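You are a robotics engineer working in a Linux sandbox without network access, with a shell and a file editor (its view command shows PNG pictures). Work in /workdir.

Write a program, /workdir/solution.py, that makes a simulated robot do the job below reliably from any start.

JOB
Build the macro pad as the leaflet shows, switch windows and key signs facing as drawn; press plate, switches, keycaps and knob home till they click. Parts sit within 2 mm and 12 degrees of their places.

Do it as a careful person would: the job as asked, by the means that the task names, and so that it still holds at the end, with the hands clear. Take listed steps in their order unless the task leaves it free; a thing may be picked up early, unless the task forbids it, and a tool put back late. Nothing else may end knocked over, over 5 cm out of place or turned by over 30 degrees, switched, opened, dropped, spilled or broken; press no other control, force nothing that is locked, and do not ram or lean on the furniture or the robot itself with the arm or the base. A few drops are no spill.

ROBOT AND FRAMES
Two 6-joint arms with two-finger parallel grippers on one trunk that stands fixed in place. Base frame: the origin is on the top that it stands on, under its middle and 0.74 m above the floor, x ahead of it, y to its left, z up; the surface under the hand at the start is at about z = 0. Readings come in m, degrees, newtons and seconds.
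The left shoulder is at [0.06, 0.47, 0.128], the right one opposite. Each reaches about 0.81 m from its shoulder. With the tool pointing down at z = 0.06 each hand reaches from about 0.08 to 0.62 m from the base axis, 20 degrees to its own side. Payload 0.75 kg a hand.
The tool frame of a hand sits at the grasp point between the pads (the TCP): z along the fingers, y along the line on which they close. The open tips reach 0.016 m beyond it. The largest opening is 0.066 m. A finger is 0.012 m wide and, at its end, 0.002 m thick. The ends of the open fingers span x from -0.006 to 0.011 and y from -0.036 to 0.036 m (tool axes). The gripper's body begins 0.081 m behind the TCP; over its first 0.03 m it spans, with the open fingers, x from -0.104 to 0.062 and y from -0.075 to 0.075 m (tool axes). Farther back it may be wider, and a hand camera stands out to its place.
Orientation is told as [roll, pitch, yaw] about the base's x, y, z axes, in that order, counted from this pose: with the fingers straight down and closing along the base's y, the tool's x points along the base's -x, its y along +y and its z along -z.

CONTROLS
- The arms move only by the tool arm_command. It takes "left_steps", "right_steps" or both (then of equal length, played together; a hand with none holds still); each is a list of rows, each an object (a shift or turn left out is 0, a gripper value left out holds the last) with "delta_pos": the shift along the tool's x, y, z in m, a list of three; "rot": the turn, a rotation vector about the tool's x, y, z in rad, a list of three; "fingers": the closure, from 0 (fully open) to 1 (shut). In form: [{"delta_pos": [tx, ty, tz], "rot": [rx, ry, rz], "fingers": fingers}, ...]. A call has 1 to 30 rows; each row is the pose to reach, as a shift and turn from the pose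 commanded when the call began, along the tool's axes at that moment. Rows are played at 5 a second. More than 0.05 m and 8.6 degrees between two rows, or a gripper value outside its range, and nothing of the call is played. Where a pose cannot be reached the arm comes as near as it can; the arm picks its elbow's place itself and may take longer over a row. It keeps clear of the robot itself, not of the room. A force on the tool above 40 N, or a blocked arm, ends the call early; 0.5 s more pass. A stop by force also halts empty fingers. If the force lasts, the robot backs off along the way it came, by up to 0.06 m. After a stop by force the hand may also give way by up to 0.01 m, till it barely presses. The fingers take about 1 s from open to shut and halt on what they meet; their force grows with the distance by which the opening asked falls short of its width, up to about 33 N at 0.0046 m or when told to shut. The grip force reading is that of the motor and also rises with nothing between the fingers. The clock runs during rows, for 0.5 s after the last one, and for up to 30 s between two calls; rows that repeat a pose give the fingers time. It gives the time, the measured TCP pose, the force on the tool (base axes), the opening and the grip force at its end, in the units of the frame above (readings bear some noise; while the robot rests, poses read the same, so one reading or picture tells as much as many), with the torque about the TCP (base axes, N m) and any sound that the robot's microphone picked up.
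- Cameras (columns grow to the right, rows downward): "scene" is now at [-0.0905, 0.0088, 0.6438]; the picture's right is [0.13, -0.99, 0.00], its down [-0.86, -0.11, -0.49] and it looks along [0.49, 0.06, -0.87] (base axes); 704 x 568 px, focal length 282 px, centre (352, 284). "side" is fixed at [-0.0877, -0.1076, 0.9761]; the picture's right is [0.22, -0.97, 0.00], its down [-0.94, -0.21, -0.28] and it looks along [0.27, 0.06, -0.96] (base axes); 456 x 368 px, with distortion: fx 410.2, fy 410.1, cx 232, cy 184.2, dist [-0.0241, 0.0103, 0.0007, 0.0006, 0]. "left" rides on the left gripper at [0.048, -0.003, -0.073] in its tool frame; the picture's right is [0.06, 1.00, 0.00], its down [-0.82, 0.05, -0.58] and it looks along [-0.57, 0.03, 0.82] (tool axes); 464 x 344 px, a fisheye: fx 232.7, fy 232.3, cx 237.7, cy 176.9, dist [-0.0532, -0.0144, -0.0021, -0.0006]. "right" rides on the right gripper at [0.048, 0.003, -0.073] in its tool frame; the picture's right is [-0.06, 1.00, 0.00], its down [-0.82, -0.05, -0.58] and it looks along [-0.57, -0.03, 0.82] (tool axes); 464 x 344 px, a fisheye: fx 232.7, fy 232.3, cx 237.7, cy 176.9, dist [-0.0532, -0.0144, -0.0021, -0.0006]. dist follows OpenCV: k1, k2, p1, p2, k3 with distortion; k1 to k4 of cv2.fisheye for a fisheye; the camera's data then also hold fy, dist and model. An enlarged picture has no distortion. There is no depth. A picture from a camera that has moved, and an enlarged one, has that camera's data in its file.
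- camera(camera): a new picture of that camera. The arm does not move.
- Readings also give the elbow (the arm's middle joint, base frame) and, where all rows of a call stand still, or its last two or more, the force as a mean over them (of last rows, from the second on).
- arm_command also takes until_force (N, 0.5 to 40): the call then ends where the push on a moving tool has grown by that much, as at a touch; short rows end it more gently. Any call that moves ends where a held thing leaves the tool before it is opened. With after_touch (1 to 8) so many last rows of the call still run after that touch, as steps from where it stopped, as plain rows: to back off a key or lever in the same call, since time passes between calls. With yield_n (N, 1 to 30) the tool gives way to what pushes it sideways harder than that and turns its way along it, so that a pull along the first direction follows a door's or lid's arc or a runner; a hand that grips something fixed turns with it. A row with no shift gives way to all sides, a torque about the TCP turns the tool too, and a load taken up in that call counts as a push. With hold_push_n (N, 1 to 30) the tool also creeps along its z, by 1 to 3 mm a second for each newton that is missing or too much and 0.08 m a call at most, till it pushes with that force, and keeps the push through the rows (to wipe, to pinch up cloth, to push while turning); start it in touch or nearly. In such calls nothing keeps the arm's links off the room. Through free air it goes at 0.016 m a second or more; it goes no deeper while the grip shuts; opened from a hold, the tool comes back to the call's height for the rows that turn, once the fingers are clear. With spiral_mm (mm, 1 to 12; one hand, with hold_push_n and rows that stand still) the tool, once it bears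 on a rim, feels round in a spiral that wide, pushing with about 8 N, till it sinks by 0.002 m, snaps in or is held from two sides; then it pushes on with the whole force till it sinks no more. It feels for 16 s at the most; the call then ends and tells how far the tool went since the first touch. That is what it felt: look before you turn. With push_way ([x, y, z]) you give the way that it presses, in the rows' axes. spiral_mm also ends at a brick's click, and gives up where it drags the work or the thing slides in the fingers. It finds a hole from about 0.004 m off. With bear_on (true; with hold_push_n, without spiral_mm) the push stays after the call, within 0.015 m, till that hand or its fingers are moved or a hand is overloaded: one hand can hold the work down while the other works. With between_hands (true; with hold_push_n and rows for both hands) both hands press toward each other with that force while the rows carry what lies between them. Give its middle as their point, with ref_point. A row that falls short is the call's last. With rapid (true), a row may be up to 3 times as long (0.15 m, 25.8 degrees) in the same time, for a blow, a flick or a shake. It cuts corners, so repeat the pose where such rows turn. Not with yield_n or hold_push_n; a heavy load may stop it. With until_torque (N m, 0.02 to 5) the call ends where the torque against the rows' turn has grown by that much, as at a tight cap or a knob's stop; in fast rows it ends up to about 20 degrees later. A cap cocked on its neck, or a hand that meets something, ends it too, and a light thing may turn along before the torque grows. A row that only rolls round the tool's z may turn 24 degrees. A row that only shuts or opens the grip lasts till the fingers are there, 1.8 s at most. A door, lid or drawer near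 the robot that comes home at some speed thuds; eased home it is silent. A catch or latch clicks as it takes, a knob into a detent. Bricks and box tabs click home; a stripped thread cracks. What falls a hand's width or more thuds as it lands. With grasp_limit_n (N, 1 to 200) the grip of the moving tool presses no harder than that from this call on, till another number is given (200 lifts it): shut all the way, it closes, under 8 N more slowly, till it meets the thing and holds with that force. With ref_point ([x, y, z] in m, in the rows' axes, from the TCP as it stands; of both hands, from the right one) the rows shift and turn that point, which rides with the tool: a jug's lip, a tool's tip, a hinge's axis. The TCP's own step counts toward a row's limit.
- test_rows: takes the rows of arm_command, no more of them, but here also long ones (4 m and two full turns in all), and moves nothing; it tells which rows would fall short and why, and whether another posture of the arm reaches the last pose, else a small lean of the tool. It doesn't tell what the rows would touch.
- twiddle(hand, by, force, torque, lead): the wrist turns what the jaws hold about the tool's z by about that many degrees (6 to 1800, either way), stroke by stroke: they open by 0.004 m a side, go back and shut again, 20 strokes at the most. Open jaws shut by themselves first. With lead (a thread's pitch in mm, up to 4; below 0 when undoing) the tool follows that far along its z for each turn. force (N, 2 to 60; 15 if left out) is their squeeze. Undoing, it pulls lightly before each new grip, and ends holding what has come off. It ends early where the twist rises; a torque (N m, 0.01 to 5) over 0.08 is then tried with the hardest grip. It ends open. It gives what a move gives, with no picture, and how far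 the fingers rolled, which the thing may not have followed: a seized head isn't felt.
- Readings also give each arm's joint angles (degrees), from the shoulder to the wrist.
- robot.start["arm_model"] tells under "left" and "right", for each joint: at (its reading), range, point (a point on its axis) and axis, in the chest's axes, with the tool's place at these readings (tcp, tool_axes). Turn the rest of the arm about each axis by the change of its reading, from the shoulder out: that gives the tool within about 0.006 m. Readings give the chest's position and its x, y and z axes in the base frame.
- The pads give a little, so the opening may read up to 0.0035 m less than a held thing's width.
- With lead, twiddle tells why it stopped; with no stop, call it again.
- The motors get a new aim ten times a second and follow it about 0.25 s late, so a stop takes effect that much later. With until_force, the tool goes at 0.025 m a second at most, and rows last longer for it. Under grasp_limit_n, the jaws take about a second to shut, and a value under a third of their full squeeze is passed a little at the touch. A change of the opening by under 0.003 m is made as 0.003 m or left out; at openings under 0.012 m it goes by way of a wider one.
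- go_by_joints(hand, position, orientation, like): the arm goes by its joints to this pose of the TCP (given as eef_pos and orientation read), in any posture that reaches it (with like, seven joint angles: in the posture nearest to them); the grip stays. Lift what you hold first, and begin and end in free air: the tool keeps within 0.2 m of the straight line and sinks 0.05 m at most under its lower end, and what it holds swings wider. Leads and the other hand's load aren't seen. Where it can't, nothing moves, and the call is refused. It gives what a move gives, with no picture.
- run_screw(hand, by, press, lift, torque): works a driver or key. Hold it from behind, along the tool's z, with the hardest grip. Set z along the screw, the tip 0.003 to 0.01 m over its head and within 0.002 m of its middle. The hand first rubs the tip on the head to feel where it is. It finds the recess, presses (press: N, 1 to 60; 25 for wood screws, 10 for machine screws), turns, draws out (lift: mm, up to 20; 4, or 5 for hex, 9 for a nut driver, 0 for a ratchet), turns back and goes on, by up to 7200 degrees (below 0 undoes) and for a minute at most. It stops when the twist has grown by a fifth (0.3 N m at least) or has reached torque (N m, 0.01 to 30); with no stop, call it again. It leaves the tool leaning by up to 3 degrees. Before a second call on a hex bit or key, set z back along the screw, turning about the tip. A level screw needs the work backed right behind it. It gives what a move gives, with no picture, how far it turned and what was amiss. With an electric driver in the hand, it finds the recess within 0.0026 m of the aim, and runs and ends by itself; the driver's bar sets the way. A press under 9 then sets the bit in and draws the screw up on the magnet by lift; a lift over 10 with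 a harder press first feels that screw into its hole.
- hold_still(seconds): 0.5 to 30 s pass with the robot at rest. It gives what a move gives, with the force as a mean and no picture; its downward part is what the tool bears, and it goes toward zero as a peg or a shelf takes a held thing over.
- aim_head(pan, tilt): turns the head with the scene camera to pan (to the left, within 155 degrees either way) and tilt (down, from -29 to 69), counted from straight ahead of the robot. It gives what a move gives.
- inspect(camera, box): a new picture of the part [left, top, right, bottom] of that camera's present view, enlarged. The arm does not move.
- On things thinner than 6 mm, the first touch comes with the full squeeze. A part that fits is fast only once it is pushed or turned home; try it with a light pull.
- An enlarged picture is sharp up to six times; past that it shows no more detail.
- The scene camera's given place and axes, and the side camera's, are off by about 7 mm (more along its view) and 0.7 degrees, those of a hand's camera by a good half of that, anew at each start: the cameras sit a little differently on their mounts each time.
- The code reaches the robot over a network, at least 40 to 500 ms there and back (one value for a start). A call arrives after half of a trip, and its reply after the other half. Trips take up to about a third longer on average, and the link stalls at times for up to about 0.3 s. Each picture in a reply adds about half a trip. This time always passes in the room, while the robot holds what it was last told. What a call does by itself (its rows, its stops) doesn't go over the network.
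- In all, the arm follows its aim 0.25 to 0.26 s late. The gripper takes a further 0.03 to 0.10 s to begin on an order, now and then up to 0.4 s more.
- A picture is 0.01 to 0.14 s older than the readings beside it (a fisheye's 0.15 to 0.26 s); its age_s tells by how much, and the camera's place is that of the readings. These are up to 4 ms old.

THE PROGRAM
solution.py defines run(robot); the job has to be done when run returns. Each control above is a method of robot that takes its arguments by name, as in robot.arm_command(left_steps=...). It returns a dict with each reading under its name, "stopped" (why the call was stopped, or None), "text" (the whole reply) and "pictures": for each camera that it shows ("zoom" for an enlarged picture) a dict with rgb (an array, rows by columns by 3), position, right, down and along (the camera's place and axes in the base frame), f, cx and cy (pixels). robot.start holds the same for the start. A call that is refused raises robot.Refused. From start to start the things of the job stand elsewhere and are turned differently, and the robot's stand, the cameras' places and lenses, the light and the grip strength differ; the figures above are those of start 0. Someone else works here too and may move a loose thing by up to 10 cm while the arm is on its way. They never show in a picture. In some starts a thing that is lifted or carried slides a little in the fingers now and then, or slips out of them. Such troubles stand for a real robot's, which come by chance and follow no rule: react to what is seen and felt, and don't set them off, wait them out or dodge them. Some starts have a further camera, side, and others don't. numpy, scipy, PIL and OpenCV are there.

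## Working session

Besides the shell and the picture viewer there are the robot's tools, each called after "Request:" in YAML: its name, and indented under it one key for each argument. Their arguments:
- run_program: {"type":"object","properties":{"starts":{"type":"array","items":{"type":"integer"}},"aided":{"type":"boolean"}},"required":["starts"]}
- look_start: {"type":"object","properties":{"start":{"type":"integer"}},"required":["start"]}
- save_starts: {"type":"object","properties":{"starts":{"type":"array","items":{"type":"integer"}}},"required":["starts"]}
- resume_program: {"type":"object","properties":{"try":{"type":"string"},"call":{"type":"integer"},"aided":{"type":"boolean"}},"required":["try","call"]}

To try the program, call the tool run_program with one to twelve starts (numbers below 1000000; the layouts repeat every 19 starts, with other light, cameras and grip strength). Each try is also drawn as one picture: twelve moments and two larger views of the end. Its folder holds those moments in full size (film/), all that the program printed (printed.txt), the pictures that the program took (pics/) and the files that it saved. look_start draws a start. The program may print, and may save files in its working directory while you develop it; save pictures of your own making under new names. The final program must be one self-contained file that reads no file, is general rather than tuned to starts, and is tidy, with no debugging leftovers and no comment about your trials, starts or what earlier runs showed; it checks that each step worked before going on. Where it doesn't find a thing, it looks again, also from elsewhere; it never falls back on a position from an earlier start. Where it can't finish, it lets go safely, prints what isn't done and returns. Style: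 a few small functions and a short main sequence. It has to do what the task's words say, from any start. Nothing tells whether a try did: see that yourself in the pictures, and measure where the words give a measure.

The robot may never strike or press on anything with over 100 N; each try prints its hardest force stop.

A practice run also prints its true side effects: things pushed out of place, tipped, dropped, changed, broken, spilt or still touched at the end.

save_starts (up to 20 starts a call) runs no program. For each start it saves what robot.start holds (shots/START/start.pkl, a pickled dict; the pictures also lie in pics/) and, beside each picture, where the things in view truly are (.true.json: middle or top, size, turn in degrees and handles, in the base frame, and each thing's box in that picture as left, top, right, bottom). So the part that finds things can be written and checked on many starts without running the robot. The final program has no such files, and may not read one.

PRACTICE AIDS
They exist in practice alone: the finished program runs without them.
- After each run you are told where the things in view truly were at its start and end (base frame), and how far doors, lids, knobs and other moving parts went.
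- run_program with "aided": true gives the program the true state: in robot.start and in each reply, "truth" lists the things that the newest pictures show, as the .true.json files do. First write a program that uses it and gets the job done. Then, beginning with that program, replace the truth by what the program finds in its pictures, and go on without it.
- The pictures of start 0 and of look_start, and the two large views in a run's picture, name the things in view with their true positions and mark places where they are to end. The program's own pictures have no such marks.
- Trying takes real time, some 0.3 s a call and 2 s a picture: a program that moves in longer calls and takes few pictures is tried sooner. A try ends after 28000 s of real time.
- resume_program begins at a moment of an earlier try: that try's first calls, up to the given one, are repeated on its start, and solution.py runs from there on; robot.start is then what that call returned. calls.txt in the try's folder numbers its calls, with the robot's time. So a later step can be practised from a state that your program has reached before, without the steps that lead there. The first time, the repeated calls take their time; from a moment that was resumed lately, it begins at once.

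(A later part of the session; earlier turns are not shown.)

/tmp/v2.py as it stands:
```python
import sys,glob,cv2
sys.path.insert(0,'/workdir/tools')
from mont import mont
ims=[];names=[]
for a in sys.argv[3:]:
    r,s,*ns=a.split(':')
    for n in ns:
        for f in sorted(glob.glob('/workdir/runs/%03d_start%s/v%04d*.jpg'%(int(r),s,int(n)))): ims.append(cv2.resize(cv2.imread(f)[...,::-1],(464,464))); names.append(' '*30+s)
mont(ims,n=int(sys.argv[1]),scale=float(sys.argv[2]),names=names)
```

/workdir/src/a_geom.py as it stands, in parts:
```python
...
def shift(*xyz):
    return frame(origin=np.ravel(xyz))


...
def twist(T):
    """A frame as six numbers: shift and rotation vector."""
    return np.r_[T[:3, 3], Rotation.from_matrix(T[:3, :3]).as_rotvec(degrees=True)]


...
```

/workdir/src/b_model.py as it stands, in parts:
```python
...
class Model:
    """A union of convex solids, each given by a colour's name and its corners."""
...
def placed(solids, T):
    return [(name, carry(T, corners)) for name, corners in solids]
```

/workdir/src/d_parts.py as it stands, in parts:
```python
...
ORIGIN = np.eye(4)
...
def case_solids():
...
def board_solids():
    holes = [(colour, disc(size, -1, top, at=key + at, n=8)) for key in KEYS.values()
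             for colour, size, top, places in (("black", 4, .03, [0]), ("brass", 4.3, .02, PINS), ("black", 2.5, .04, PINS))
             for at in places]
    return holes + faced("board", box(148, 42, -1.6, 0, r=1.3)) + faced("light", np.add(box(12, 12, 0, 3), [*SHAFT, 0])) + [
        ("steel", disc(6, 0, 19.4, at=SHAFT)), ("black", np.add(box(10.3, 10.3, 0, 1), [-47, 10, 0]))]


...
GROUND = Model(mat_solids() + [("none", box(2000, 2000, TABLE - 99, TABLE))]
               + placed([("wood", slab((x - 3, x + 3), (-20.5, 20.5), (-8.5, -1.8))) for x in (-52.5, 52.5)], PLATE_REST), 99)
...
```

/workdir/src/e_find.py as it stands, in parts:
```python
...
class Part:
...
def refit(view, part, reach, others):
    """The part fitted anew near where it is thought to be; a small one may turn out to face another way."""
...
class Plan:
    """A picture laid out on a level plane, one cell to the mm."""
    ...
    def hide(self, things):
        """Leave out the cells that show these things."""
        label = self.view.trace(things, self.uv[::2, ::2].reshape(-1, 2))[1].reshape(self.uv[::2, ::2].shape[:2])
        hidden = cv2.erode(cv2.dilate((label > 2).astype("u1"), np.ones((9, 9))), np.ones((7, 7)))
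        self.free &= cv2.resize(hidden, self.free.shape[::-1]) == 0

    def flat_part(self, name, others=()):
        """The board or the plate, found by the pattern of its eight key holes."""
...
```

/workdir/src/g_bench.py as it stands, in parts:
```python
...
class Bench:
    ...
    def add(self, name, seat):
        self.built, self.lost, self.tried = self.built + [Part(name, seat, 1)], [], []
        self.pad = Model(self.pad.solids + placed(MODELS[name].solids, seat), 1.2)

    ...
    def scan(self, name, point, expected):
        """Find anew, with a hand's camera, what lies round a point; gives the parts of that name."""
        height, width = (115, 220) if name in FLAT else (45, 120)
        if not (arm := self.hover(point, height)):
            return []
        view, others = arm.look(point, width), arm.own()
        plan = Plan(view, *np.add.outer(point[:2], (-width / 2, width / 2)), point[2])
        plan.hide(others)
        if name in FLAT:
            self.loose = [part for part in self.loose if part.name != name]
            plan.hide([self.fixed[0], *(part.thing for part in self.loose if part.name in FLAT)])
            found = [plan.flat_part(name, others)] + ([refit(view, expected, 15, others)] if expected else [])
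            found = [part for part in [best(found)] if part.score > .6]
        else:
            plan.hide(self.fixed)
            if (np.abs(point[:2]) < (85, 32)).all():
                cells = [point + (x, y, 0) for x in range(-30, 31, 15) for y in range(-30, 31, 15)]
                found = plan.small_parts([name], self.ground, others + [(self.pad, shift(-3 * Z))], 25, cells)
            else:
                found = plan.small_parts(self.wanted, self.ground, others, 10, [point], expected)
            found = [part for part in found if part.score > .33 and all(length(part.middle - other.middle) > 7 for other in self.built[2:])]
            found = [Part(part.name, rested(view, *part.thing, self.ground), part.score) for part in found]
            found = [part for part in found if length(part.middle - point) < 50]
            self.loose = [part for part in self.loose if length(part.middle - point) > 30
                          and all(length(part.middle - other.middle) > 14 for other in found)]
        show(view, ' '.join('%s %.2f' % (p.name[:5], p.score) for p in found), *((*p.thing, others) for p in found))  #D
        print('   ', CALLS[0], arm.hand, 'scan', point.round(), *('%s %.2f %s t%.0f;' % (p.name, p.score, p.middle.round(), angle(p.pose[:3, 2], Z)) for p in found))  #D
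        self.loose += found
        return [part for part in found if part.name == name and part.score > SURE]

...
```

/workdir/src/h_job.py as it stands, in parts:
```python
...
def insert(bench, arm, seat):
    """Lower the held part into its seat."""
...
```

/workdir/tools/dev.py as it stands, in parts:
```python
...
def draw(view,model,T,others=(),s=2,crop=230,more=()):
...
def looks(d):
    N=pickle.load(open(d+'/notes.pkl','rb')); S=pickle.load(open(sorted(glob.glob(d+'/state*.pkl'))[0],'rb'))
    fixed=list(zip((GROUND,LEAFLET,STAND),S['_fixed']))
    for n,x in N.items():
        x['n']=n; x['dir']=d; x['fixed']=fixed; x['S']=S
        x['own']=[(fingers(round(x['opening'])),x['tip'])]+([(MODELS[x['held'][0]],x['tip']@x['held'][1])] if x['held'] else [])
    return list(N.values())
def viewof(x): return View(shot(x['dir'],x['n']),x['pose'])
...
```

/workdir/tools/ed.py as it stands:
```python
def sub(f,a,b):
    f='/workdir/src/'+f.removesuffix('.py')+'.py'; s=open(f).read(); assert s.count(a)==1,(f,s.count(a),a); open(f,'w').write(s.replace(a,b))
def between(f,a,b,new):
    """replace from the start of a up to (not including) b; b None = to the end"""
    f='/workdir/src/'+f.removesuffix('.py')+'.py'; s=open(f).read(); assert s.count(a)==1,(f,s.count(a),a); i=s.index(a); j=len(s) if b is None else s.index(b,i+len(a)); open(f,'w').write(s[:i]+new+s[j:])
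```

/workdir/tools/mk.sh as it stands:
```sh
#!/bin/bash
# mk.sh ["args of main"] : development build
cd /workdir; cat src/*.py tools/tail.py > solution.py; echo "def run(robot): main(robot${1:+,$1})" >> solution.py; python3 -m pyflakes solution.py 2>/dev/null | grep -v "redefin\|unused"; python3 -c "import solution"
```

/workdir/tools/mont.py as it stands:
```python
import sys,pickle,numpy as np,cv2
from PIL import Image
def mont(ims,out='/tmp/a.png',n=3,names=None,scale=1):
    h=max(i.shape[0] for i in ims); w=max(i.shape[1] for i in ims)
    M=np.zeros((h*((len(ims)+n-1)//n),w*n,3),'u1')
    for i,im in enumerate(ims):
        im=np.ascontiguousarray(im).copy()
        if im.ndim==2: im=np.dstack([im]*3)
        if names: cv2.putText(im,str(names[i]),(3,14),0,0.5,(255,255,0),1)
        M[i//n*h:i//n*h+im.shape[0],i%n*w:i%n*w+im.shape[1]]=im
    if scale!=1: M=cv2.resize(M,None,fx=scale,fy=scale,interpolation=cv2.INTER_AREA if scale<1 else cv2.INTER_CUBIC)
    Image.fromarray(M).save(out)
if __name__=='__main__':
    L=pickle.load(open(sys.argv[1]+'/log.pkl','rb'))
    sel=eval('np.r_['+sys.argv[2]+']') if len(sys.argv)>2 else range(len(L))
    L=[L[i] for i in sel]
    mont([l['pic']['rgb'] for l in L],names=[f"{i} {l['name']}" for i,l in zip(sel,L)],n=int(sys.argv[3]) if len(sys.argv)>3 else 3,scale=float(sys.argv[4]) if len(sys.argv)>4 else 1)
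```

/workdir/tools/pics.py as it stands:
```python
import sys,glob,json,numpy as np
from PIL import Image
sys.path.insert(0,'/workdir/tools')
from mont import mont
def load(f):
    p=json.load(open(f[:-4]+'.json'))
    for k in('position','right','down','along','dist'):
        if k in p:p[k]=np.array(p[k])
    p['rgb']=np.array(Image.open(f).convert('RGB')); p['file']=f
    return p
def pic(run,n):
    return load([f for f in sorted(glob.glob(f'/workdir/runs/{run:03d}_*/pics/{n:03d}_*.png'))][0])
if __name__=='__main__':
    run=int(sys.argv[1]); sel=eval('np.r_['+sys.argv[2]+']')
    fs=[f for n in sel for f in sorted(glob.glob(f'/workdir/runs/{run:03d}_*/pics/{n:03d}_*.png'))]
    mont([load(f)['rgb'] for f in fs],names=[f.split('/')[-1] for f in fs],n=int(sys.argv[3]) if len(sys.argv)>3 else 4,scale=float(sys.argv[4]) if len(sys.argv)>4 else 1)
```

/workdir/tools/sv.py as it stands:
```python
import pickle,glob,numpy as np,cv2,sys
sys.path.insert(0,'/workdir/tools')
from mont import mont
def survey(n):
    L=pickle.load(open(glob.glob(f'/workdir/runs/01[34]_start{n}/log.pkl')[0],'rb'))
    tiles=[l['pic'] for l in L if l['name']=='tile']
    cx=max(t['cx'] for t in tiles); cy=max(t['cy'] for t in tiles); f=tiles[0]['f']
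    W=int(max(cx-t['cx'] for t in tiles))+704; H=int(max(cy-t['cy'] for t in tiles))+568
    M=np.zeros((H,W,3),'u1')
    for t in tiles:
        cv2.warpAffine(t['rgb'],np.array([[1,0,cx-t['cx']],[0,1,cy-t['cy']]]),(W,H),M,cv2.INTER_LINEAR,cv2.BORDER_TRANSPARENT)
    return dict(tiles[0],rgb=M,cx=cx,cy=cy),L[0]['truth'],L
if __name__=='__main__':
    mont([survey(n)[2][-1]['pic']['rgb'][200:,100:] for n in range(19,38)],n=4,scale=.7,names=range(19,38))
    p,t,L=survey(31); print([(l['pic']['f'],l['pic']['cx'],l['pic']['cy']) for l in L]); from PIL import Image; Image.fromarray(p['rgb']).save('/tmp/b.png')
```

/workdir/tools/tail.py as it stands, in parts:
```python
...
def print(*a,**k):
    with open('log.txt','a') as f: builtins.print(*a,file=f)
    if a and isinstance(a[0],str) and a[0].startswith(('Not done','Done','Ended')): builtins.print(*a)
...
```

```bash
cd /workdir; grep -n "scan\|DROP\|truth\|=== step" runs/040_start47/log.txt | cut -c1-170 | head -70; python3 /tmp/v2.py 4 0.8 40:47:164:190:357:526
```

```text
2:=== step 0 board attempt 0 call 58
3:    62 left scan [ 53. -85. -10.] board 0.75 [ 52. -83.  -8.] t1;
10:>>> DROP 0 -60 45 0 78
11:    truth [('green circuit board', [0.212, 0.048, 0.021], -75.0, 0, [0.01, 0.032])]
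12:=== step 0 board attempt 0 call 81
13:    87 left scan [ 10. -50. -14.] board 0.80 [  2. -77.  -8.] t1;
20:>>> DROP 20 -15 45 20 103
21:    truth [('green circuit board', [0.276, 0.027, 0.041], -70.0, 0, [0.03, 0.052])]
22:=== step 0 board attempt 0 call 106
23:    112 left scan [27. -2. -4.]
25:    130 right scan [230.  89.  -8.]
26:    138 left scan [ 0.  0. -4.] board 0.75 [ 23. -13.  13.] t1;
33:>>> DROP 6 3 30 4 154
34:    truth [('green circuit board', [0.289, 0.042, 0.037], -91.0, 3, [0.022, 0.052])]
35:=== step 0 board attempt 0 call 157
36:    164 left scan [16. 15. -5.]
38:    182 right scan [256.  82.  -8.]
39:    190 left scan [ 0.  0. -4.]
40:    194 left scan [-140.    0.  -14.]
41:    198 left scan [   0. -140.  -24.]
42:    203 left scan [  0. 140. -24.]
43:    211 right scan [140.   0. -14.]
44:    219 left scan [-140. -140.  -24.]
45:    224 left scan [-140.  140.  -24.]
46:    232 right scan [ 140. -140.  -24.]
47:    237 right scan [140. 140. -24.]
48:    244 left scan [-280.    0.  -14.]
49:    250 left scan [   0. -280.  -24.]
50:    258 right scan [280.   0. -14.]
51:    265 left scan [-280. -140.  -24.]
52:    270 left scan [-280.  140.  -24.]
53:    276 left scan [-140. -280.  -24.]
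54:    285 right scan [ 140. -280.  -24.]
55:    290 right scan [ 280. -140.  -24.]
56:    295 right scan [280. 140. -24.]
57:    304 left scan [-280. -280.  -24.]
58:    312 right scan [ 280. -280.  -24.]
59:    317 right scan [420.   0. -24.]
60:    321 right scan [ 420. -140.  -24.]
61:    326 right scan [420. 140. -24.]
63:    332 right scan [ 420. -280.  -24.]
65:=== step 0 board attempt 1 call 332
67:    350 right scan [261.  89. -13.]
68:    357 left scan [ 0.  0. -4.]
69:    361 left scan [-140.    0.  -14.]
70:    365 left scan [   0. -140.  -24.]
71:    370 left scan [  0. 140. -24.]
72:    377 right scan [140.   0. -14.]
73:    384 left scan [-140. -140.  -24.]
74:    389 left scan [-140.  140.  -24.]
75:    397 right scan [ 140. -140.  -24.]
76:    402 right scan [140. 140. -24.]
77:    409 left scan [-280.    0.  -14.]
78:    415 left scan [   0. -280.  -24.]
79:    423 right scan [280.   0. -14.]
80:    432 left scan [-280. -140.  -24.]
81:    438 left scan [-280.  140.  -24.]
82:    444 left scan [-140. -280.  -24.]
83:    453 right scan [ 140. -280.  -24.]
84:    458 right scan [ 280. -140.  -24.]
85:    463 right scan [280. 140. -24.]
86:    472 left scan [-280. -280.  -24.]
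87:    481 right scan [ 280. -280.  -24.]
88:    486 right scan [420.   0. -24.]
89:    490 right scan [ 420. -140.  -24.]
90:    495 right scan [420. 140. -24.]
91:    501 right scan [ 420. -280.  -24.]
93:=== step 0 board attempt 2 call 501
95:    519 right scan [261.  90. -16.]
96:    526 left scan [ 0.  0. -4.]
```

View /tmp/a.png

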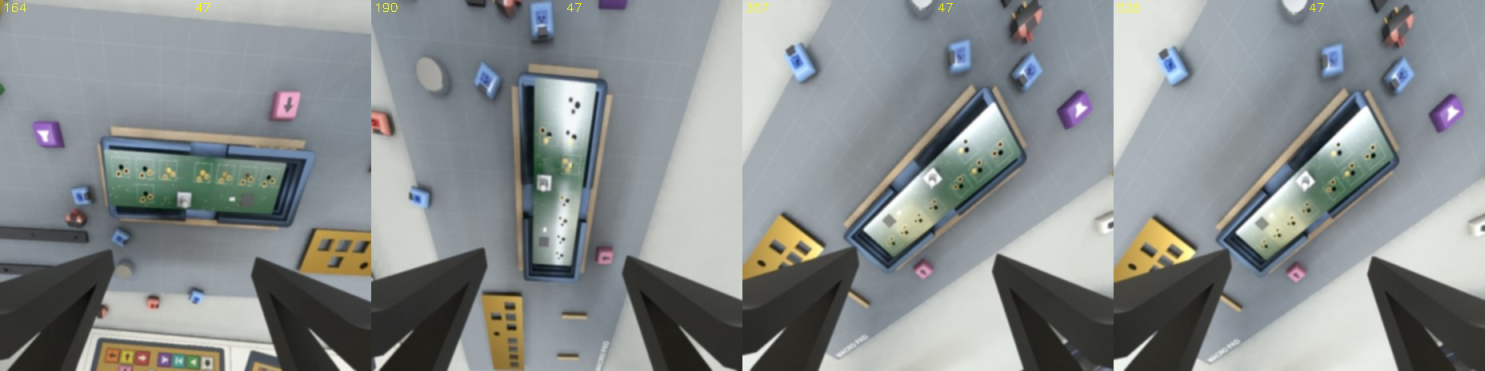

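```bash
cd /workdir; cat > /tmp/f1.py <<'EOF'
exec(open('/workdir/tools/dev.py').read())
L={x['n']:x for x in looks('/workdir/runs/040_start47')}
ims=[];names=[]
pad=Model(case_solids(),1.2)
for n,pt in ((112,(27,-2,-4)),(138,(0,0,-4)),(164,(16,15,-5)),(190,(0,0,-4)),(357,(0,0,-4)),(526,(0,0,-4))):
    x=L[n]; v=viewof(x); pt=np.array(pt,float); others=x['own']
    plan=Plan(v,*np.add.outer(pt[:2],(-110,110)),pt[2]); plan.hide(others); plan.hide([x['fixed'][0]])
    t=time.time(); a=plan.flat_part('board',others); t1=time.time()-t
    b=refit(v,Part('board',shift(0,0,-3),1),15,others)
    c=refit(v,Part('board',shift(0,0,-3),1),15,others+[(pad,ORIGIN)])
    print(n,'%.1fs'%t1,*['%.2f %s'%(p.score,twist(p.pose)) for p in(a,b,c)],sep='\n   ')
    for p in (a,b): ims.append(cv2.resize(draw(v,p.model,p.pose,others,crop=0),(464,464))); names.append('%d %.2f'%(n,p.score))
mont(ims,n=4,scale=.8,names=names)
EOF
python3 /tmp/f1.py
```

```text
112
   5.1s
   0.57 [ 18.96 -12.13  -3.72   4.91  10.4   22.26]
   0.40 [ 0.55  7.53  4.58 -1.02 -1.63  2.58]
   0.52 [ 13.02  -7.3  -10.81   6.98   5.76   0.89]
138
   4.6s
   0.75 [ 22.76 -13.5    4.06  -0.69  -0.71  20.24]
   0.40 [-0.64  0.52  0.93  1.49 -2.86  0.01]
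   0.38 [-11.84  12.47  -2.84  -2.26   0.79   0.55]
164
   5.1s
   0.57 [ 6.91  5.38  4.07  0.9  -5.75 -0.7 ]
   0.57 [ 6.92  5.38  4.04  0.69 -5.71 -0.71]
   0.86 [ 6.8   0.22  0.25  2.29 -3.35 -0.48]
190
   4.7s
   0.44 [ 10.86  11.84 -15.25   4.72  -0.22   0.33]
   0.48 [-0.11 -1.24 10.71  2.   -6.05 -0.73]
   0.87 [ 5.54 -0.63  0.95 -0.34 -2.91 -0.55]
357
   5.0s
   0.54 [ 4.4  -5.96  0.79  4.69  9.   -3.09]
   0.65 [-0.67 -0.59  4.13  1.63 -1.97 -0.62]
   0.89 [ 5.76 -1.18  0.84 -1.91 -2.72 -0.59]
526
   4.6s
   0.53 [ 4.24 -6.18  0.63  4.2   9.44 -3.22]
   0.48 [-0.63 -5.06  2.65  0.53 -0.68  0.49]
   0.88 [ 5.59 -1.49  0.62 -1.76 -2.66 -0.6 ]
```

View /tmp/a.png

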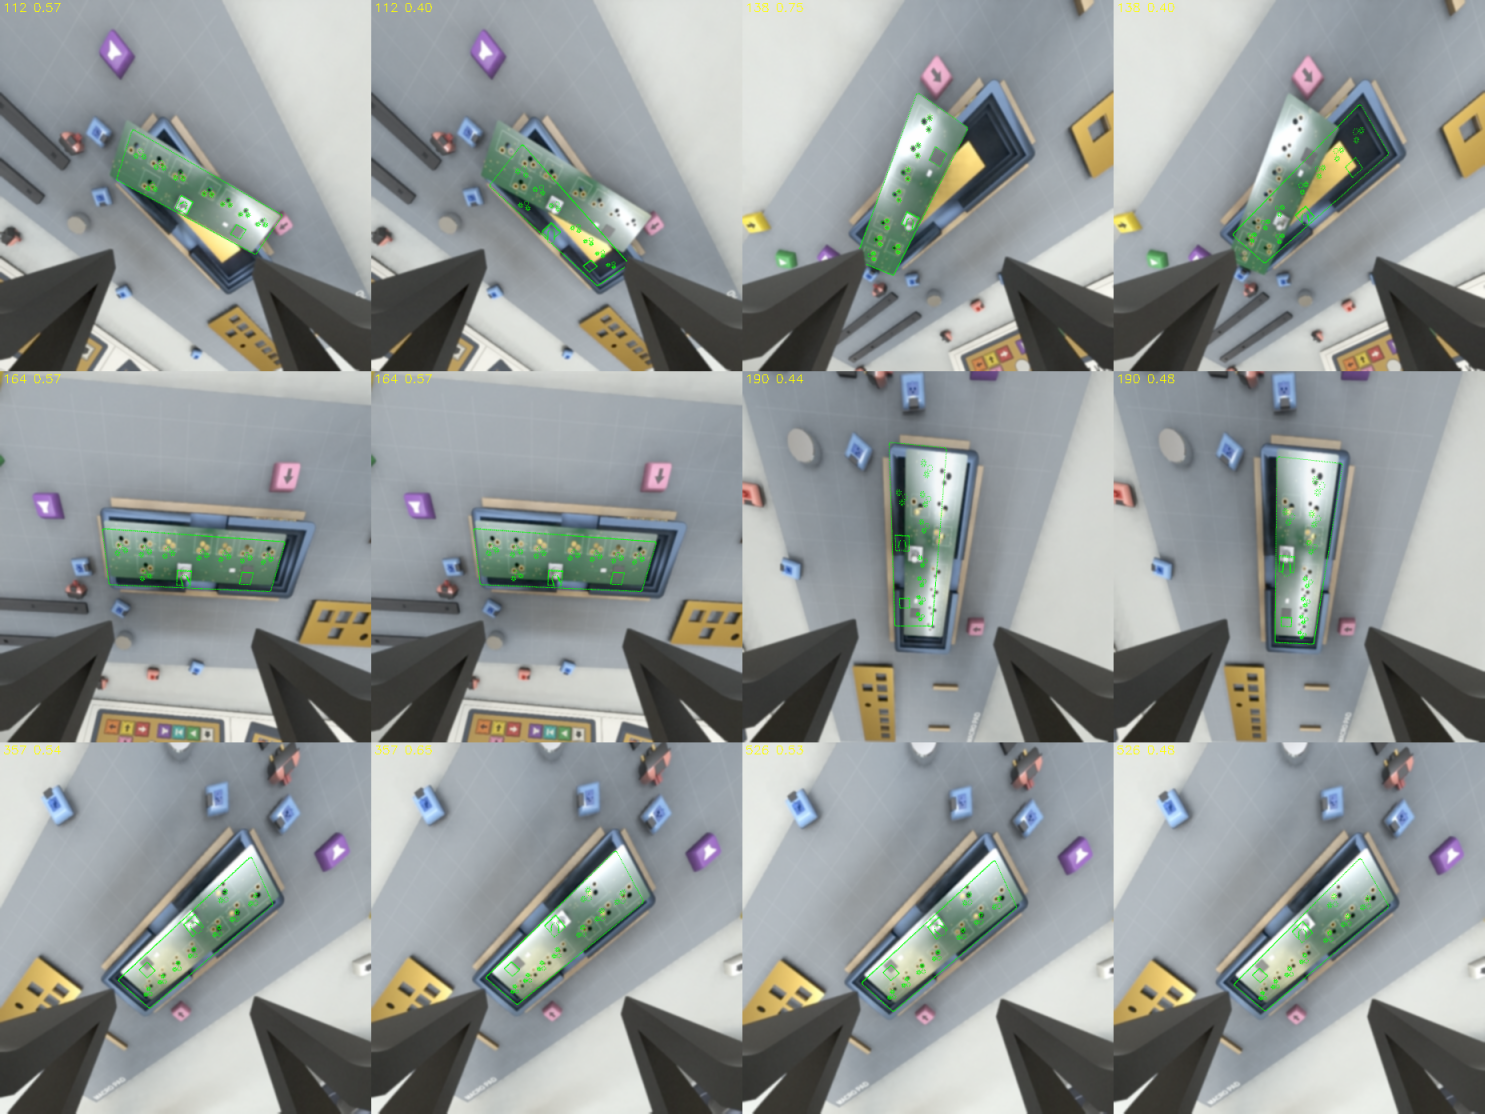

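```bash
cd /workdir; cat > /tmp/f2.py <<'EOF'
exec(open('/workdir/tools/dev.py').read())
pad=Model(case_solids(),1.2); ground=[(GROUND,ORIGIN),(pad,ORIGIN)]
def scans(d):
    out=[]
    for l in open(d+'/log.txt'):
        if l.startswith('=== step'): step=int(l.split()[2])
        w=l.split()
        if len(w)>2 and w[2]=='scan' and step<2:
            out.append((int(w[0]),('board','plate')[step],np.array(l.split('[')[1].split(']')[0].split(),float),l.split(']',1)[1].strip()))
    return out
for d,sel in (('040_start47',(62,87,112,138,164,190,194,211,357,526)),('039_start47',None)):
    d='/workdir/runs/'+d; L={x['n']:x for x in looks(d)}
    for n,name,pt,res in scans(d):
        if sel and n not in sel: continue
        x=L[n]; v=viewof(x); others=x['own']
        plan=Plan(v,*np.add.outer(pt[:2],(-110,110)),pt[2]); plan.hide(others); plan.hide([x['fixed'][0]])
        a=plan.flat_part(name,others)
        b=plan.flat_part(name,others+ground)
        c=refit(v,a,15,others+ground)
        print(n,name,res,*['%.2f %s'%(p.score,twist(p.pose)) for p in(a,b,c)],sep='\n   ',flush=True)
EOF
python3 /tmp/f2.py
```

```text
62
   board
   board 0.75 [ 52. -83.  -8.] t1;
   0.75 [ 51.76 -82.87 -16.41   0.78  -0.13  -3.4 ]
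   0.76 [ 51.74 -82.87 -16.43   0.75  -0.16  -3.42]
   0.76 [ 51.73 -82.87 -16.42   0.68  -0.19  -3.42]
87
   board
   board 0.80 [  2. -77.  -8.] t1;
   0.80 [  1.98 -76.83 -16.57   1.04  -0.45  14.99]
   0.82 [  1.98 -76.83 -16.58   1.16  -0.45  15.  ]
   0.82 [  1.98 -76.83 -16.58   1.17  -0.44  15.  ]
112
   board
   
   0.57 [ 18.96 -12.13  -3.72   4.91  10.4   22.26]
   0.82 [ 20.89 -13.39   4.09   0.81   0.04  20.31]
   0.82 [ 20.9  -13.39   4.1    0.86   0.05  20.31]
138
   board
   board 0.75 [ 23. -13.  13.] t1;
   0.75 [ 22.76 -13.5    4.06  -0.69  -0.71  20.24]
   0.82 [ 22.74 -13.5    3.82  -0.61  -0.98  20.32]
   0.82 [ 22.75 -13.5    3.84  -0.64  -0.95  20.31]
164
   board
   
   0.57 [ 6.91  5.38  4.07  0.9  -5.75 -0.7 ]
   0.86 [ 6.8   0.22  0.24  2.32 -3.35 -0.48]
   0.86 [ 6.8   0.22  0.24  2.3  -3.34 -0.48]
190
   board
   
   0.44 [ 10.86  11.84 -15.25   4.72  -0.22   0.33]
   0.87 [ 5.54 -0.63  0.95 -0.35 -2.9  -0.55]
   0.60 [ 21.53   8.41 -24.13   5.47   0.13  -3.06]
194
   board
   
   0.16 [-127.25   46.66  -18.29    0.37   13.23  155.73]
   0.19 [-122.75   44.24  -12.99  -18.53   19.11  149.92]
   0.22 [-124.19   44.92  -21.39   -6.3    23.15  151.36]
211
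   board
   
   0.26 [ 51.14 -27.55  -1.65  11.51  11.43 163.92]
   0.43 [ 68.51 -20.77 -21.23   7.53 -21.83 161.86]
   0.32 [ 36.59  -8.64  14.24  16.77 -15.61 165.22]
357
   board
   
   0.54 [ 4.4  -5.96  0.79  4.69  9.   -3.09]
   0.89 [ 5.76 -1.18  0.85 -1.87 -2.71 -0.6 ]
   0.89 [ 5.76 -1.18  0.85 -1.8  -2.7  -0.59]
526
   board
   
   0.53 [ 4.24 -6.18  0.63  4.2   9.44 -3.22]
   0.88 [ 5.59 -1.49  0.62 -1.7  -2.66 -0.6 ]
   0.88 [ 5.59 -1.49  0.63 -1.71 -2.66 -0.6 ]
102
   plate
   plate 0.71 [-194.   60.  -10.] t3;
   0.70 [-194.16   59.53   -8.89    2.55    0.75    0.21]
   0.82 [-194.43   59.82   -9.34    1.58    0.32    0.13]
   0.82 [-194.43   59.82   -9.37    1.67    0.29    0.12]
124
   plate
   plate 0.67 [-197.   60.  -11.] t2;
   0.68 [-197.02   60.2   -10.09    2.52    0.49    0.16]
   0.74 [-197.08   59.98   -9.25    2.38    0.5     0.22]
   0.72 [-197.05   59.96   -9.19    2.31    0.61    0.25]
149
   plate
   plate 0.74 [-132.   41.   -5.] t9;
   0.74 [-132.38   40.72   -4.1    -4.98   -7.23    0.56]
   0.82 [-132.42   40.74   -3.97   -5.34   -7.36    0.52]
   0.82 [-132.42   40.74   -3.95   -5.37   -7.36    0.52]
174
   plate
   plate 0.61 [-69.  25.   2.] t14;
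   0.65 [-69.89  24.39   5.8    0.4   -8.27   1.88]
   0.81 [-70.01  24.29   5.57   1.83  -8.07   2.29]
   0.81 [-70.05  24.27   5.67   1.69  -8.05   2.29]
199
   plate
   plate 0.65 [-29.  14.  11.] t12;
   0.65 [-29.37  14.06  12.1    6.06  -9.92   2.84]
   0.89 [-28.54  15.07  11.91   1.03  -8.68   3.  ]
   0.89 [-28.53  15.06  11.91   1.09  -8.67   3.  ]
225
   plate
   plate 0.63 [ 1. 62. -9.] t9;
   0.63 [ 0.66 62.4  -8.83  5.8  -6.91 -0.48]
   0.79 [ 0.99 62.61 -7.66  0.64 -6.41 -0.67]
   0.79 [ 0.98 62.61 -7.68  0.72 -6.44 -0.67]
264
   plate
   plate 0.73 [ -4. -62.  -8.] t10;
   0.73 [ -3.59 -61.75  -7.35   9.46   3.99   0.64]
   0.82 [ -3.55 -61.86  -7.62  10.     4.04   0.61]
   0.82 [ -3.55 -61.86  -7.6   10.08   4.02   0.61]
```

```bash
cd /workdir; cp -r src old/src8; python3 - <<'EOF'
import sys; sys.path.insert(0,'tools')
from ed import *
sub('g_bench',"found = [plan.flat_part(name, others)] + ([refit(view, expected, 15, others)] if expected else [])","found = [plan.flat_part(name, others + self.ground)] + ([refit(view, expected, 15, others)] if expected else [])")
EOF
tools/mk.sh "run='038_start47',n=58,last=2,cap=600,drop={0:[(6,3,30,4)],1:[(-45,0,25,0),(6,2,25,3),(0,-80,42,0)]}"
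```

```text
(no output)
```

Request:
resume_program:
  try: "038_start47"
  call: 58
  aided: true

```text
start 47: the program ran to its end; ended at 526 s after 267 calls; force stops 0; side effects: none; picture: runs/041_start47/film.png
truly, at the start (base frame, m): green circuit board middle [0.205, -0.003, 0.021], turned -94.0 degrees; brass switch plate middle [0.35, 0.245, 0.018], turned -90.0 degrees; red pad switch middle [0.456, -0.071, 0.007], turned 84.0 degrees; red pad switch middle [0.328, -0.071, 0.018], turned 85.0 degrees; red pad switch middle [0.437, 0.0, 0.009], turned 175.0 degrees; red pad switch middle [0.418, -0.227, 0.019], turned -10.0 degrees; blue pad switch middle [0.432, 0.213, 0.009], turned 122.0 degrees; blue pad switch middle [0.344, -0.03, 0.019], turned 147.0 degrees; blue pad switch middle [0.415, 0.054, 0.019], turned 72.0 degrees; blue pad switch middle [0.306, -0.061, 0.019], turned -173.0 degrees; white pad keycap middle [0.138, -0.077, 0.006], turned 79.0 degrees; green pad keycap middle [0.232, -0.12, 0.016], turned 36.0 degrees; teal pad keycap middle [0.237, -0.21, 0.016], turned 0.0 degrees; purple pad keycap middle [0.261, -0.081, 0.016], turned -177.0 degrees; red pad keycap middle [0.249, -0.251, 0.01], turned -177.0 degrees; yellow pad keycap middle [0.191, -0.103, 0.016], turned 147.0 degrees
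truly, at the end (base frame, m): green circuit board middle [0.291, 0.05, 0.033], turned -90.0 degrees; brass switch plate middle [0.291, 0.049, 0.028], turned -90.0 degrees; red pad switch middle [0.456, -0.071, 0.007], turned 84.0 degrees; red pad switch middle [0.328, -0.071, 0.018], turned 85.0 degrees; red pad switch middle [0.437, 0.0, 0.009], turned 175.0 degrees; red pad switch middle [0.418, -0.227, 0.019], turned -10.0 degrees; blue pad switch middle [0.432, 0.213, 0.009], turned 122.0 degrees; blue pad switch middle [0.344, -0.03, 0.019], turned 147.0 degrees; blue pad switch middle [0.415, 0.054, 0.019], turned 72.0 degrees; blue pad switch middle [0.306, -0.061, 0.019], turned -173.0 degrees; white pad keycap middle [0.138, -0.077, 0.006], turned 79.0 degrees; green pad keycap middle [0.232, -0.12, 0.016], turned 36.0 degrees; teal pad keycap middle [0.237, -0.21, 0.016], turned 0.0 degrees; purple pad keycap middle [0.261, -0.081, 0.016], turned -177.0 degrees; red pad keycap middle [0.249, -0.251, 0.01], turned -177.0 degrees; yellow pad keycap middle [0.191, -0.103, 0.016], turned 147.0 degrees
Not done 
Ended 2 calls 323 cpu 166
```

```bash
cd /workdir; grep -v "settled\|  pad \|miss" runs/041_start47/log.txt | cut -c1-190
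```

```text
== checkpoint 58 built 0 cpu 1
=== step 0 board attempt 0 call 58
    62 left scan [ 53. -85. -10.] board 0.76 [ 51. -83.  -8.] t1;
    62 grip 7 left  lean 1 in part 0
    67 again [ 0.73 -1.14 -0.29  0.32  0.08  0.03] 0.68 t1
    67 grip 1 left  lean 1 in part 0
    75 held [ 0.5   0.58  2.51 -0.03 -0.38  0.06] 0.75 w 5.6
>>> DROP 6 3 30 4 78
    truth [('green circuit board', [0.289, 0.041, 0.039], -87.0, 1, [0.027, 0.052])]
=== step 0 board attempt 0 call 81
    88 pad [-0.07  0.39  0.25  0.27] 0.73
    88 seated [ 8.02  0.62  6.7   4.32 -2.03  0.2 ] off 13.5 0.50 clicks 0
    93 left scan [17. 12. -5.] board 0.85 [ 7. -1. 12.] t4;
    93 grip 7 left  lean 4 in part 0
    98 again [ 1.25 -0.39 -0.93 -1.54 -0.55 -0.  ] 0.79 t2
    98 grip 1 left  lean 2 in part 0
    107 held [ 0.2  -0.71  0.4  -0.52  0.17 -0.08] 0.84 w 4.6
    112 pad [-0.75  0.47 -0.35 -0.07] 0.74
    116 held [-0.11 -0.15 -2.02  0.27  0.14  0.1 ] 0.89 w 4.6
    135 reach tip [ 9.1  12.48  7.8 ] F [ 0.8 -0.5 -0.9] w 4.6 t 197 stopped in row 4 (left hand): F; the commanded pos
    part off [-0.21 -0.32  3.22  0.23 -0.04 -0.19]
    136 spiral tip [ 8.72 11.67  4.69] F [ 0.5 -1.1 10.7] w 4.6 t 215  the left tool went since the first touch: [-0.0003, 0.0004, -0.0006]
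    part off [-0.39 -1.02 -0.21  0.85 -1.23 -0.19]
    137 push tip [ 8.72 11.67  4.59] F [ 1.5 -3.4 15.1] w 4.6 t 217 
    part off [-0.39 -1.02 -0.31  0.85 -1.23 -0.19]
    142 pad [-0.44 -0.16  0.48  0.02] 0.87
    142 seated [-0.74 -0.13 -0.67 -0.01 -0.6  -0.17] off 1.6 0.78 clicks 0
== checkpoint 142 built 1 cpu 23
=== step 1 plate attempt 0 call 142
    148 left scan [-194.   59.   -9.] plate 0.82 [-197.   59.  -10.] t1;
    148 grip 8 left  lean 1 in part 0
    153 again [ 1.21  0.21 -1.11 -0.69  0.13 -0.04] 0.83 t1
    153 grip 1 left  lean 1 in part 0
    161 held [ 0.31 -0.08  0.18 -0.95 -0.35  0.18] 0.90 w 49.0
   STOP 163 go_by_joints stopped (left hand): the held thing left the tool
plate: stopped (left hand): the held thing left the tool; the commanded pose is now the measured one
=== step 1 plate attempt 1 call 163
    169 left scan [-196.   59.  -14.] plate 0.82 [-194.   59.  -10.] t2;
    169 grip 8 left  lean 2 in part 0
    174 again [ 0.04 -0.37 -1.15 -1.5  -0.3  -0.19] 0.83 t0
    174 grip 0 left  lean 0 in part 0
    182 held [ 0.29 -0.02  0.53 -0.52 -0.21 -0.02] 0.85 w 49.0
>>> DROP -45 0 25 0 185
    truth [('brass switch plate', [0.292, 0.097, 0.037], -90.0, 8, [0.024, 0.049])]
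=== step 1 plate attempt 0 call 188
    195 left scan [-45.   1.   1.] plate 0.82 [-47.   2.   9.] t9;
    195 grip 12 left  lean 9 in part 0
    200 again [-0.15 -1.26 -0.91 -2.06  0.87  0.25] 0.85 t8
    200 grip 3 left  lean 8 in part 0
    208 held [ 0.62  0.43  0.9   0.04 -0.08 -0.02] 0.85 w 49.0
>>> DROP 6 2 25 3 211
    truth [('brass switch plate', [0.291, 0.042, 0.04], -88.0, 26, [0.027, 0.053])]
=== step 1 plate attempt 0 call 214
    221 left scan [7. 3. 1.] plate 0.86 [ 8.  1. 12.] t26;
    221 grip 70 left  lean 26 in part 0
    226 again [ 0.34 -0.24  0.65  1.21 -0.17  0.07] 0.83 t27
    226 grip 60 left  lean 27 in part 0
    237 held [ 0.82  0.94  0.83 -2.8  -1.04 -1.64] 0.80 w 49.0
>>> DROP 0 -80 42 0 240
    truth [('brass switch plate', [0.211, 0.05, 0.017], -88.0, 5, [0.01, 0.025])]
=== step 1 plate attempt 0 call 243
    250 left scan [  1. -78. -14.]
survey plate 0.85 [ -0. -78.]; teal cap 0.83 [260. -52.]; orange cap 0.83 [ 188. -220.]; green cap 0.81 [170. -57.]; red switch 0.79 [121. 168.]; yellow cap 0.78 [153. -98.]; purple cap 0.75
    267 left scan [ -0. -78. -13.] plate 0.85 [ -0. -80. -11.] t5;
    267 grip 9 left  lean 5 in part 0
    272 again [ 0.42  1.12 -0.52 -0.03 -0.28  0.14] 0.88 t5
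    272 grip 2 left  lean 5 in part 0
    280 held [ 0.59  0.34  1.11 -0.27 -0.42 -0.04] 0.86 w 49.0
    287 pad [ 1.2   0.68 -0.26  0.73] 0.63
    291 held [ 0.06 -0.22 -0.23 -0.64  0.1   0.05] 0.84 w 49.0
    294 reach tip [-0.81 -0.53 -2.16] F [-0.7  1.3 -0.4] w 49.0 t 493 stopped in row 5 (left hand): F; the commanded pos
    part off [-0.32 -0.49  2.08 -0.01  0.28 -0.27]
    295 push tip [-0.53 -0.92 -2.92] F [ 2.4 -3.9 12.6] w 49.0 t 496 
    part off [-0.14 -0.93  1.33  0.71 -1.21 -0.25]
    300 pad [-0.23 -0.65 -0.74 -0.18] 0.71
    300 seated [ 0.06 -0.19  1.34  0.49 -0.15 -0.16] off 1.8 0.84 clicks 0
    317 touch tip [-7.28  9.64  2.28] F [0.3 1.  0.3] w 0.0 t 516 stopped in row 3 (left hand): F; the commanded pos
    318 press 14 tip [-8.18  8.74  1.33] F [ 2.9 -3.1 16.2] w 0.0 t 518 
   HEARD 319 heard: snap
    319 press 21 tip [-8.17  8.72  0.81] F [ 2.2 -2.7 24.3] w 0.0 t 521 
Not done 
== checkpoint 323 built 2 cpu 166
Ended 2 calls 323 cpu 166
```

```bash
cd /workdir; cat > /tmp/f3.py <<'EOF'
exec(open('/workdir/tools/dev.py').read())
L={x['n']:x for x in looks('/workdir/runs/041_start47')}
ims=[];names=[]
pad=Model(case_solids()+placed(board_solids(),shift(0,0,-5)),1.2); ground=[(GROUND,ORIGIN),(pad,ORIGIN)]
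for n,pt in ((250,(1,-78,-14)),(267,(0,-78,-13))):
    x=L[n]; v=viewof(x); pt=np.array(pt,float); others=x['own']
    plan=Plan(v,*np.add.outer(pt[:2],(-110,110)),pt[2]); plan.hide(others); plan.hide([x['fixed'][0]])
    a=plan.flat_part('plate',others); b=plan.flat_part('plate',others+ground)
    print(n,*['%.2f %s'%(p.score,twist(p.pose)) for p in(a,b)],sep='\n   ')
    for p in (a,b): ims.append(cv2.resize(draw(v,p.model,p.pose,others,crop=0),(464,464))); names.append('%d %.2f'%(n,p.score))
mont(ims,n=4,scale=.8,names=names)
EOF
python3 /tmp/f3.py
```

```text
250
   0.26 [ -7.31 -26.35 -12.66  -9.69  12.36  90.17]
   0.43 [-12.89 -27.59 -17.55   2.52   5.84  92.27]
267
   0.79 [ -0.29 -80.3  -10.29   1.03   4.45   1.64]
   0.85 [ -0.23 -80.3  -10.1    1.31   4.66   1.56]
```

View /tmp/a.png

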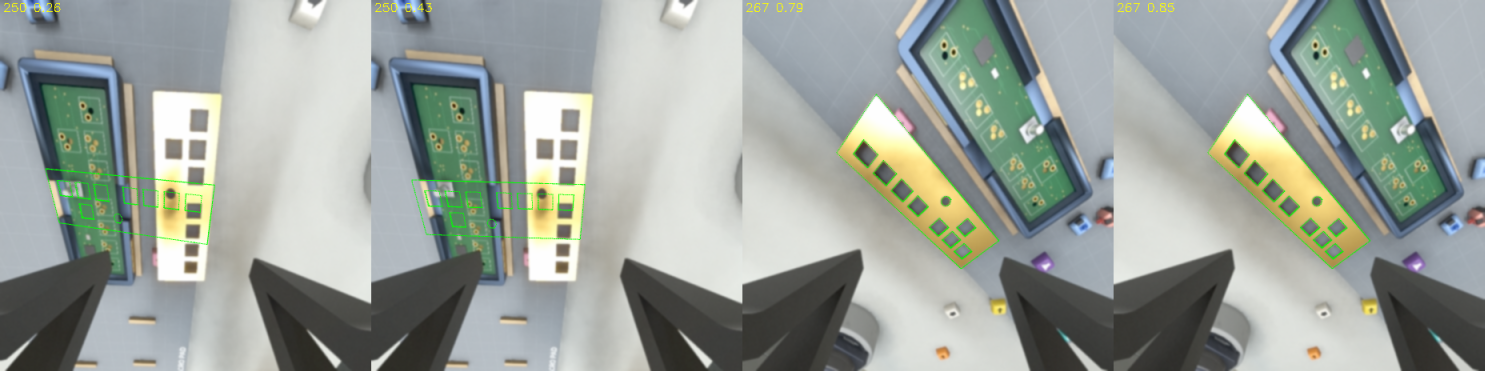

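```bash
cd /workdir; for f in src/*.py; do grep -n -v '#D$' $f | awk -v f=$f -F: '{l=$0; sub(/^[0-9]+:/,"",l); if (length(l)>120) print f":"$0}'; done
```

```text
src/c_see.py:115:            match = sum((cues[v:v + 49, u:u + 49] @ w for (u, v), w in zip(cells, wanted.astype("f4"))), np.zeros((49, 49)))
src/c_see.py:117:            found.append((shift(self.pose[:3, :2] @ [u - 24, v - 24] * grain / scale) @ T, match.max() / (len(points) + 20)))
src/d_parts.py:51:             for colour, size, top, places in (("black", 4, .03, [0]), ("brass", 4.3, .02, PINS), ("black", 2.5, .04, PINS))
src/d_parts.py:53:    return holes + faced("board", box(148, 42, -1.6, 0, r=1.3)) + faced("light", np.add(box(12, 12, 0, 3), [*SHAFT, 0])) + [
src/d_parts.py:63:    return sum((faced("brass", slab(xs, ys, (-1.5, 0))) for xs, ys in pieces), [("black", disc(8.6, -1, .02, at=SHAFT))])
src/d_parts.py:67:    return [("black", box(15.6, 15.6, 0, .9, r=.6)), ("black", box(13.7, 13.7, 0, -3.3, r=.5) + box(12.13, 12.13, -5.07, r=.5)),
src/d_parts.py:68:            ("black", disc(3.75, -5, -7.2, n=8) + disc(2.2, -8.1, n=8)), ("window", slab((-3.15, 3.15), (-3.65, -7.15), (1.3, 6.2))),
src/d_parts.py:83:    return [("mirror shade", disc(18.1, 0, 14.4, n=16) + disc(16.6, 15.1, n=16)), ("mirror", disc(16.6, 15, 15.12, n=24))]
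src/d_parts.py:96:               + placed([("wood", slab((x - 3, x + 3), (-20.5, 20.5), (-8.5, -1.8))) for x in (-52.5, 52.5)], PLATE_REST), 99)
src/e_find.py:81:        return Part(part.name, *view.seek(part.model, guesses, reach, others, 6, reaches=(5, 4, 3, 2, 1.2, .8, .5), slack=(10, 8)))
src/e_find.py:84:    return Part(part.name, *view.fit(part.model, ways[np.argmax(np.multiply(scores, (1.1, 1, 1, 1)))], others, slack=(3, 2)))
src/e_find.py:111:    guesses = [shift(point) @ rest @ centred for rest in (ORIGIN, *(turn(Z * a) @ turn(90 * X) for a in range(0, 180, 10)))]
src/e_find.py:132:            yield Part(name, shift(T[:3, 3]) @ rest @ frame(T[:3, :3]) @ centred, match[k].max() - length(twist(rest)) / 150)
src/e_find.py:144:        found.append(matched(view, expected.name, view.slide(expected.model, quarters(expected.pose), 10, others)[0][0], others))
src/e_find.py:200:        return [part for i, part in enumerate(found) if all(length(part.middle - other.middle) > 11 for other in found[:i])]
src/f_arm.py:139:        return [(fingers(round(self.opening)), self.tip)] + ([(self.held.model, self.tip @ self.held.pose)] if self.held else [])
src/f_arm.py:166:                               for v in np.linspace(0, step, min(31, 3 + int(length(step) / 6)))[1:]], until_force=force)
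src/f_arm.py:173:            return self.order(self.robot.go_by_joints, aim, hand=self.hand, position=(T[:3, 3] / 1000).tolist(), like=like.tolist(),
src/f_arm.py:174:                              orientation=Rotation.from_matrix((T @ DOWN)[:3, :3]).as_euler("xyz", degrees=True).tolist())
src/f_arm.py:249:            self.rows(None, [{"delta_pos": (way * far).tolist()} for far in np.linspace(.002, .04, 20)], until_force=force)
src/g_bench.py:77:            cv2.warpAffine(tile["rgb"], np.c_[np.eye(2), offset], rgb.shape[1::-1], rgb, borderMode=cv2.BORDER_TRANSPARENT)
src/g_bench.py:132:            seen, score = view.seek(self.pad, [ORIGIN], reach, others, reaches=(1.5, 1, .6, .4), slack=(1, 1, .5, .05, .05, .5))
src/g_bench.py:176:            found = [plan.flat_part(name, others + self.ground)] + ([refit(view, expected, 15, others)] if expected else [])
src/g_bench.py:185:            found = [part for part in found if part.score > .33 and all(length(part.middle - other.middle) > 7 for other in self.built[2:])]
src/h_job.py:101:        if arm.can(T, 8) and arm.leeway(raised(T)) > 3 and clearance([shift(4 * Z) @ T], arm.opening + 6, bench.standing) > 2:
src/h_job.py:213:                near = [(x, 0) for x in (-55, 0, 55) if length(arm.tip[:2, 3] - (x, 0)) < 120 and arm.held.name in SMALL]
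```

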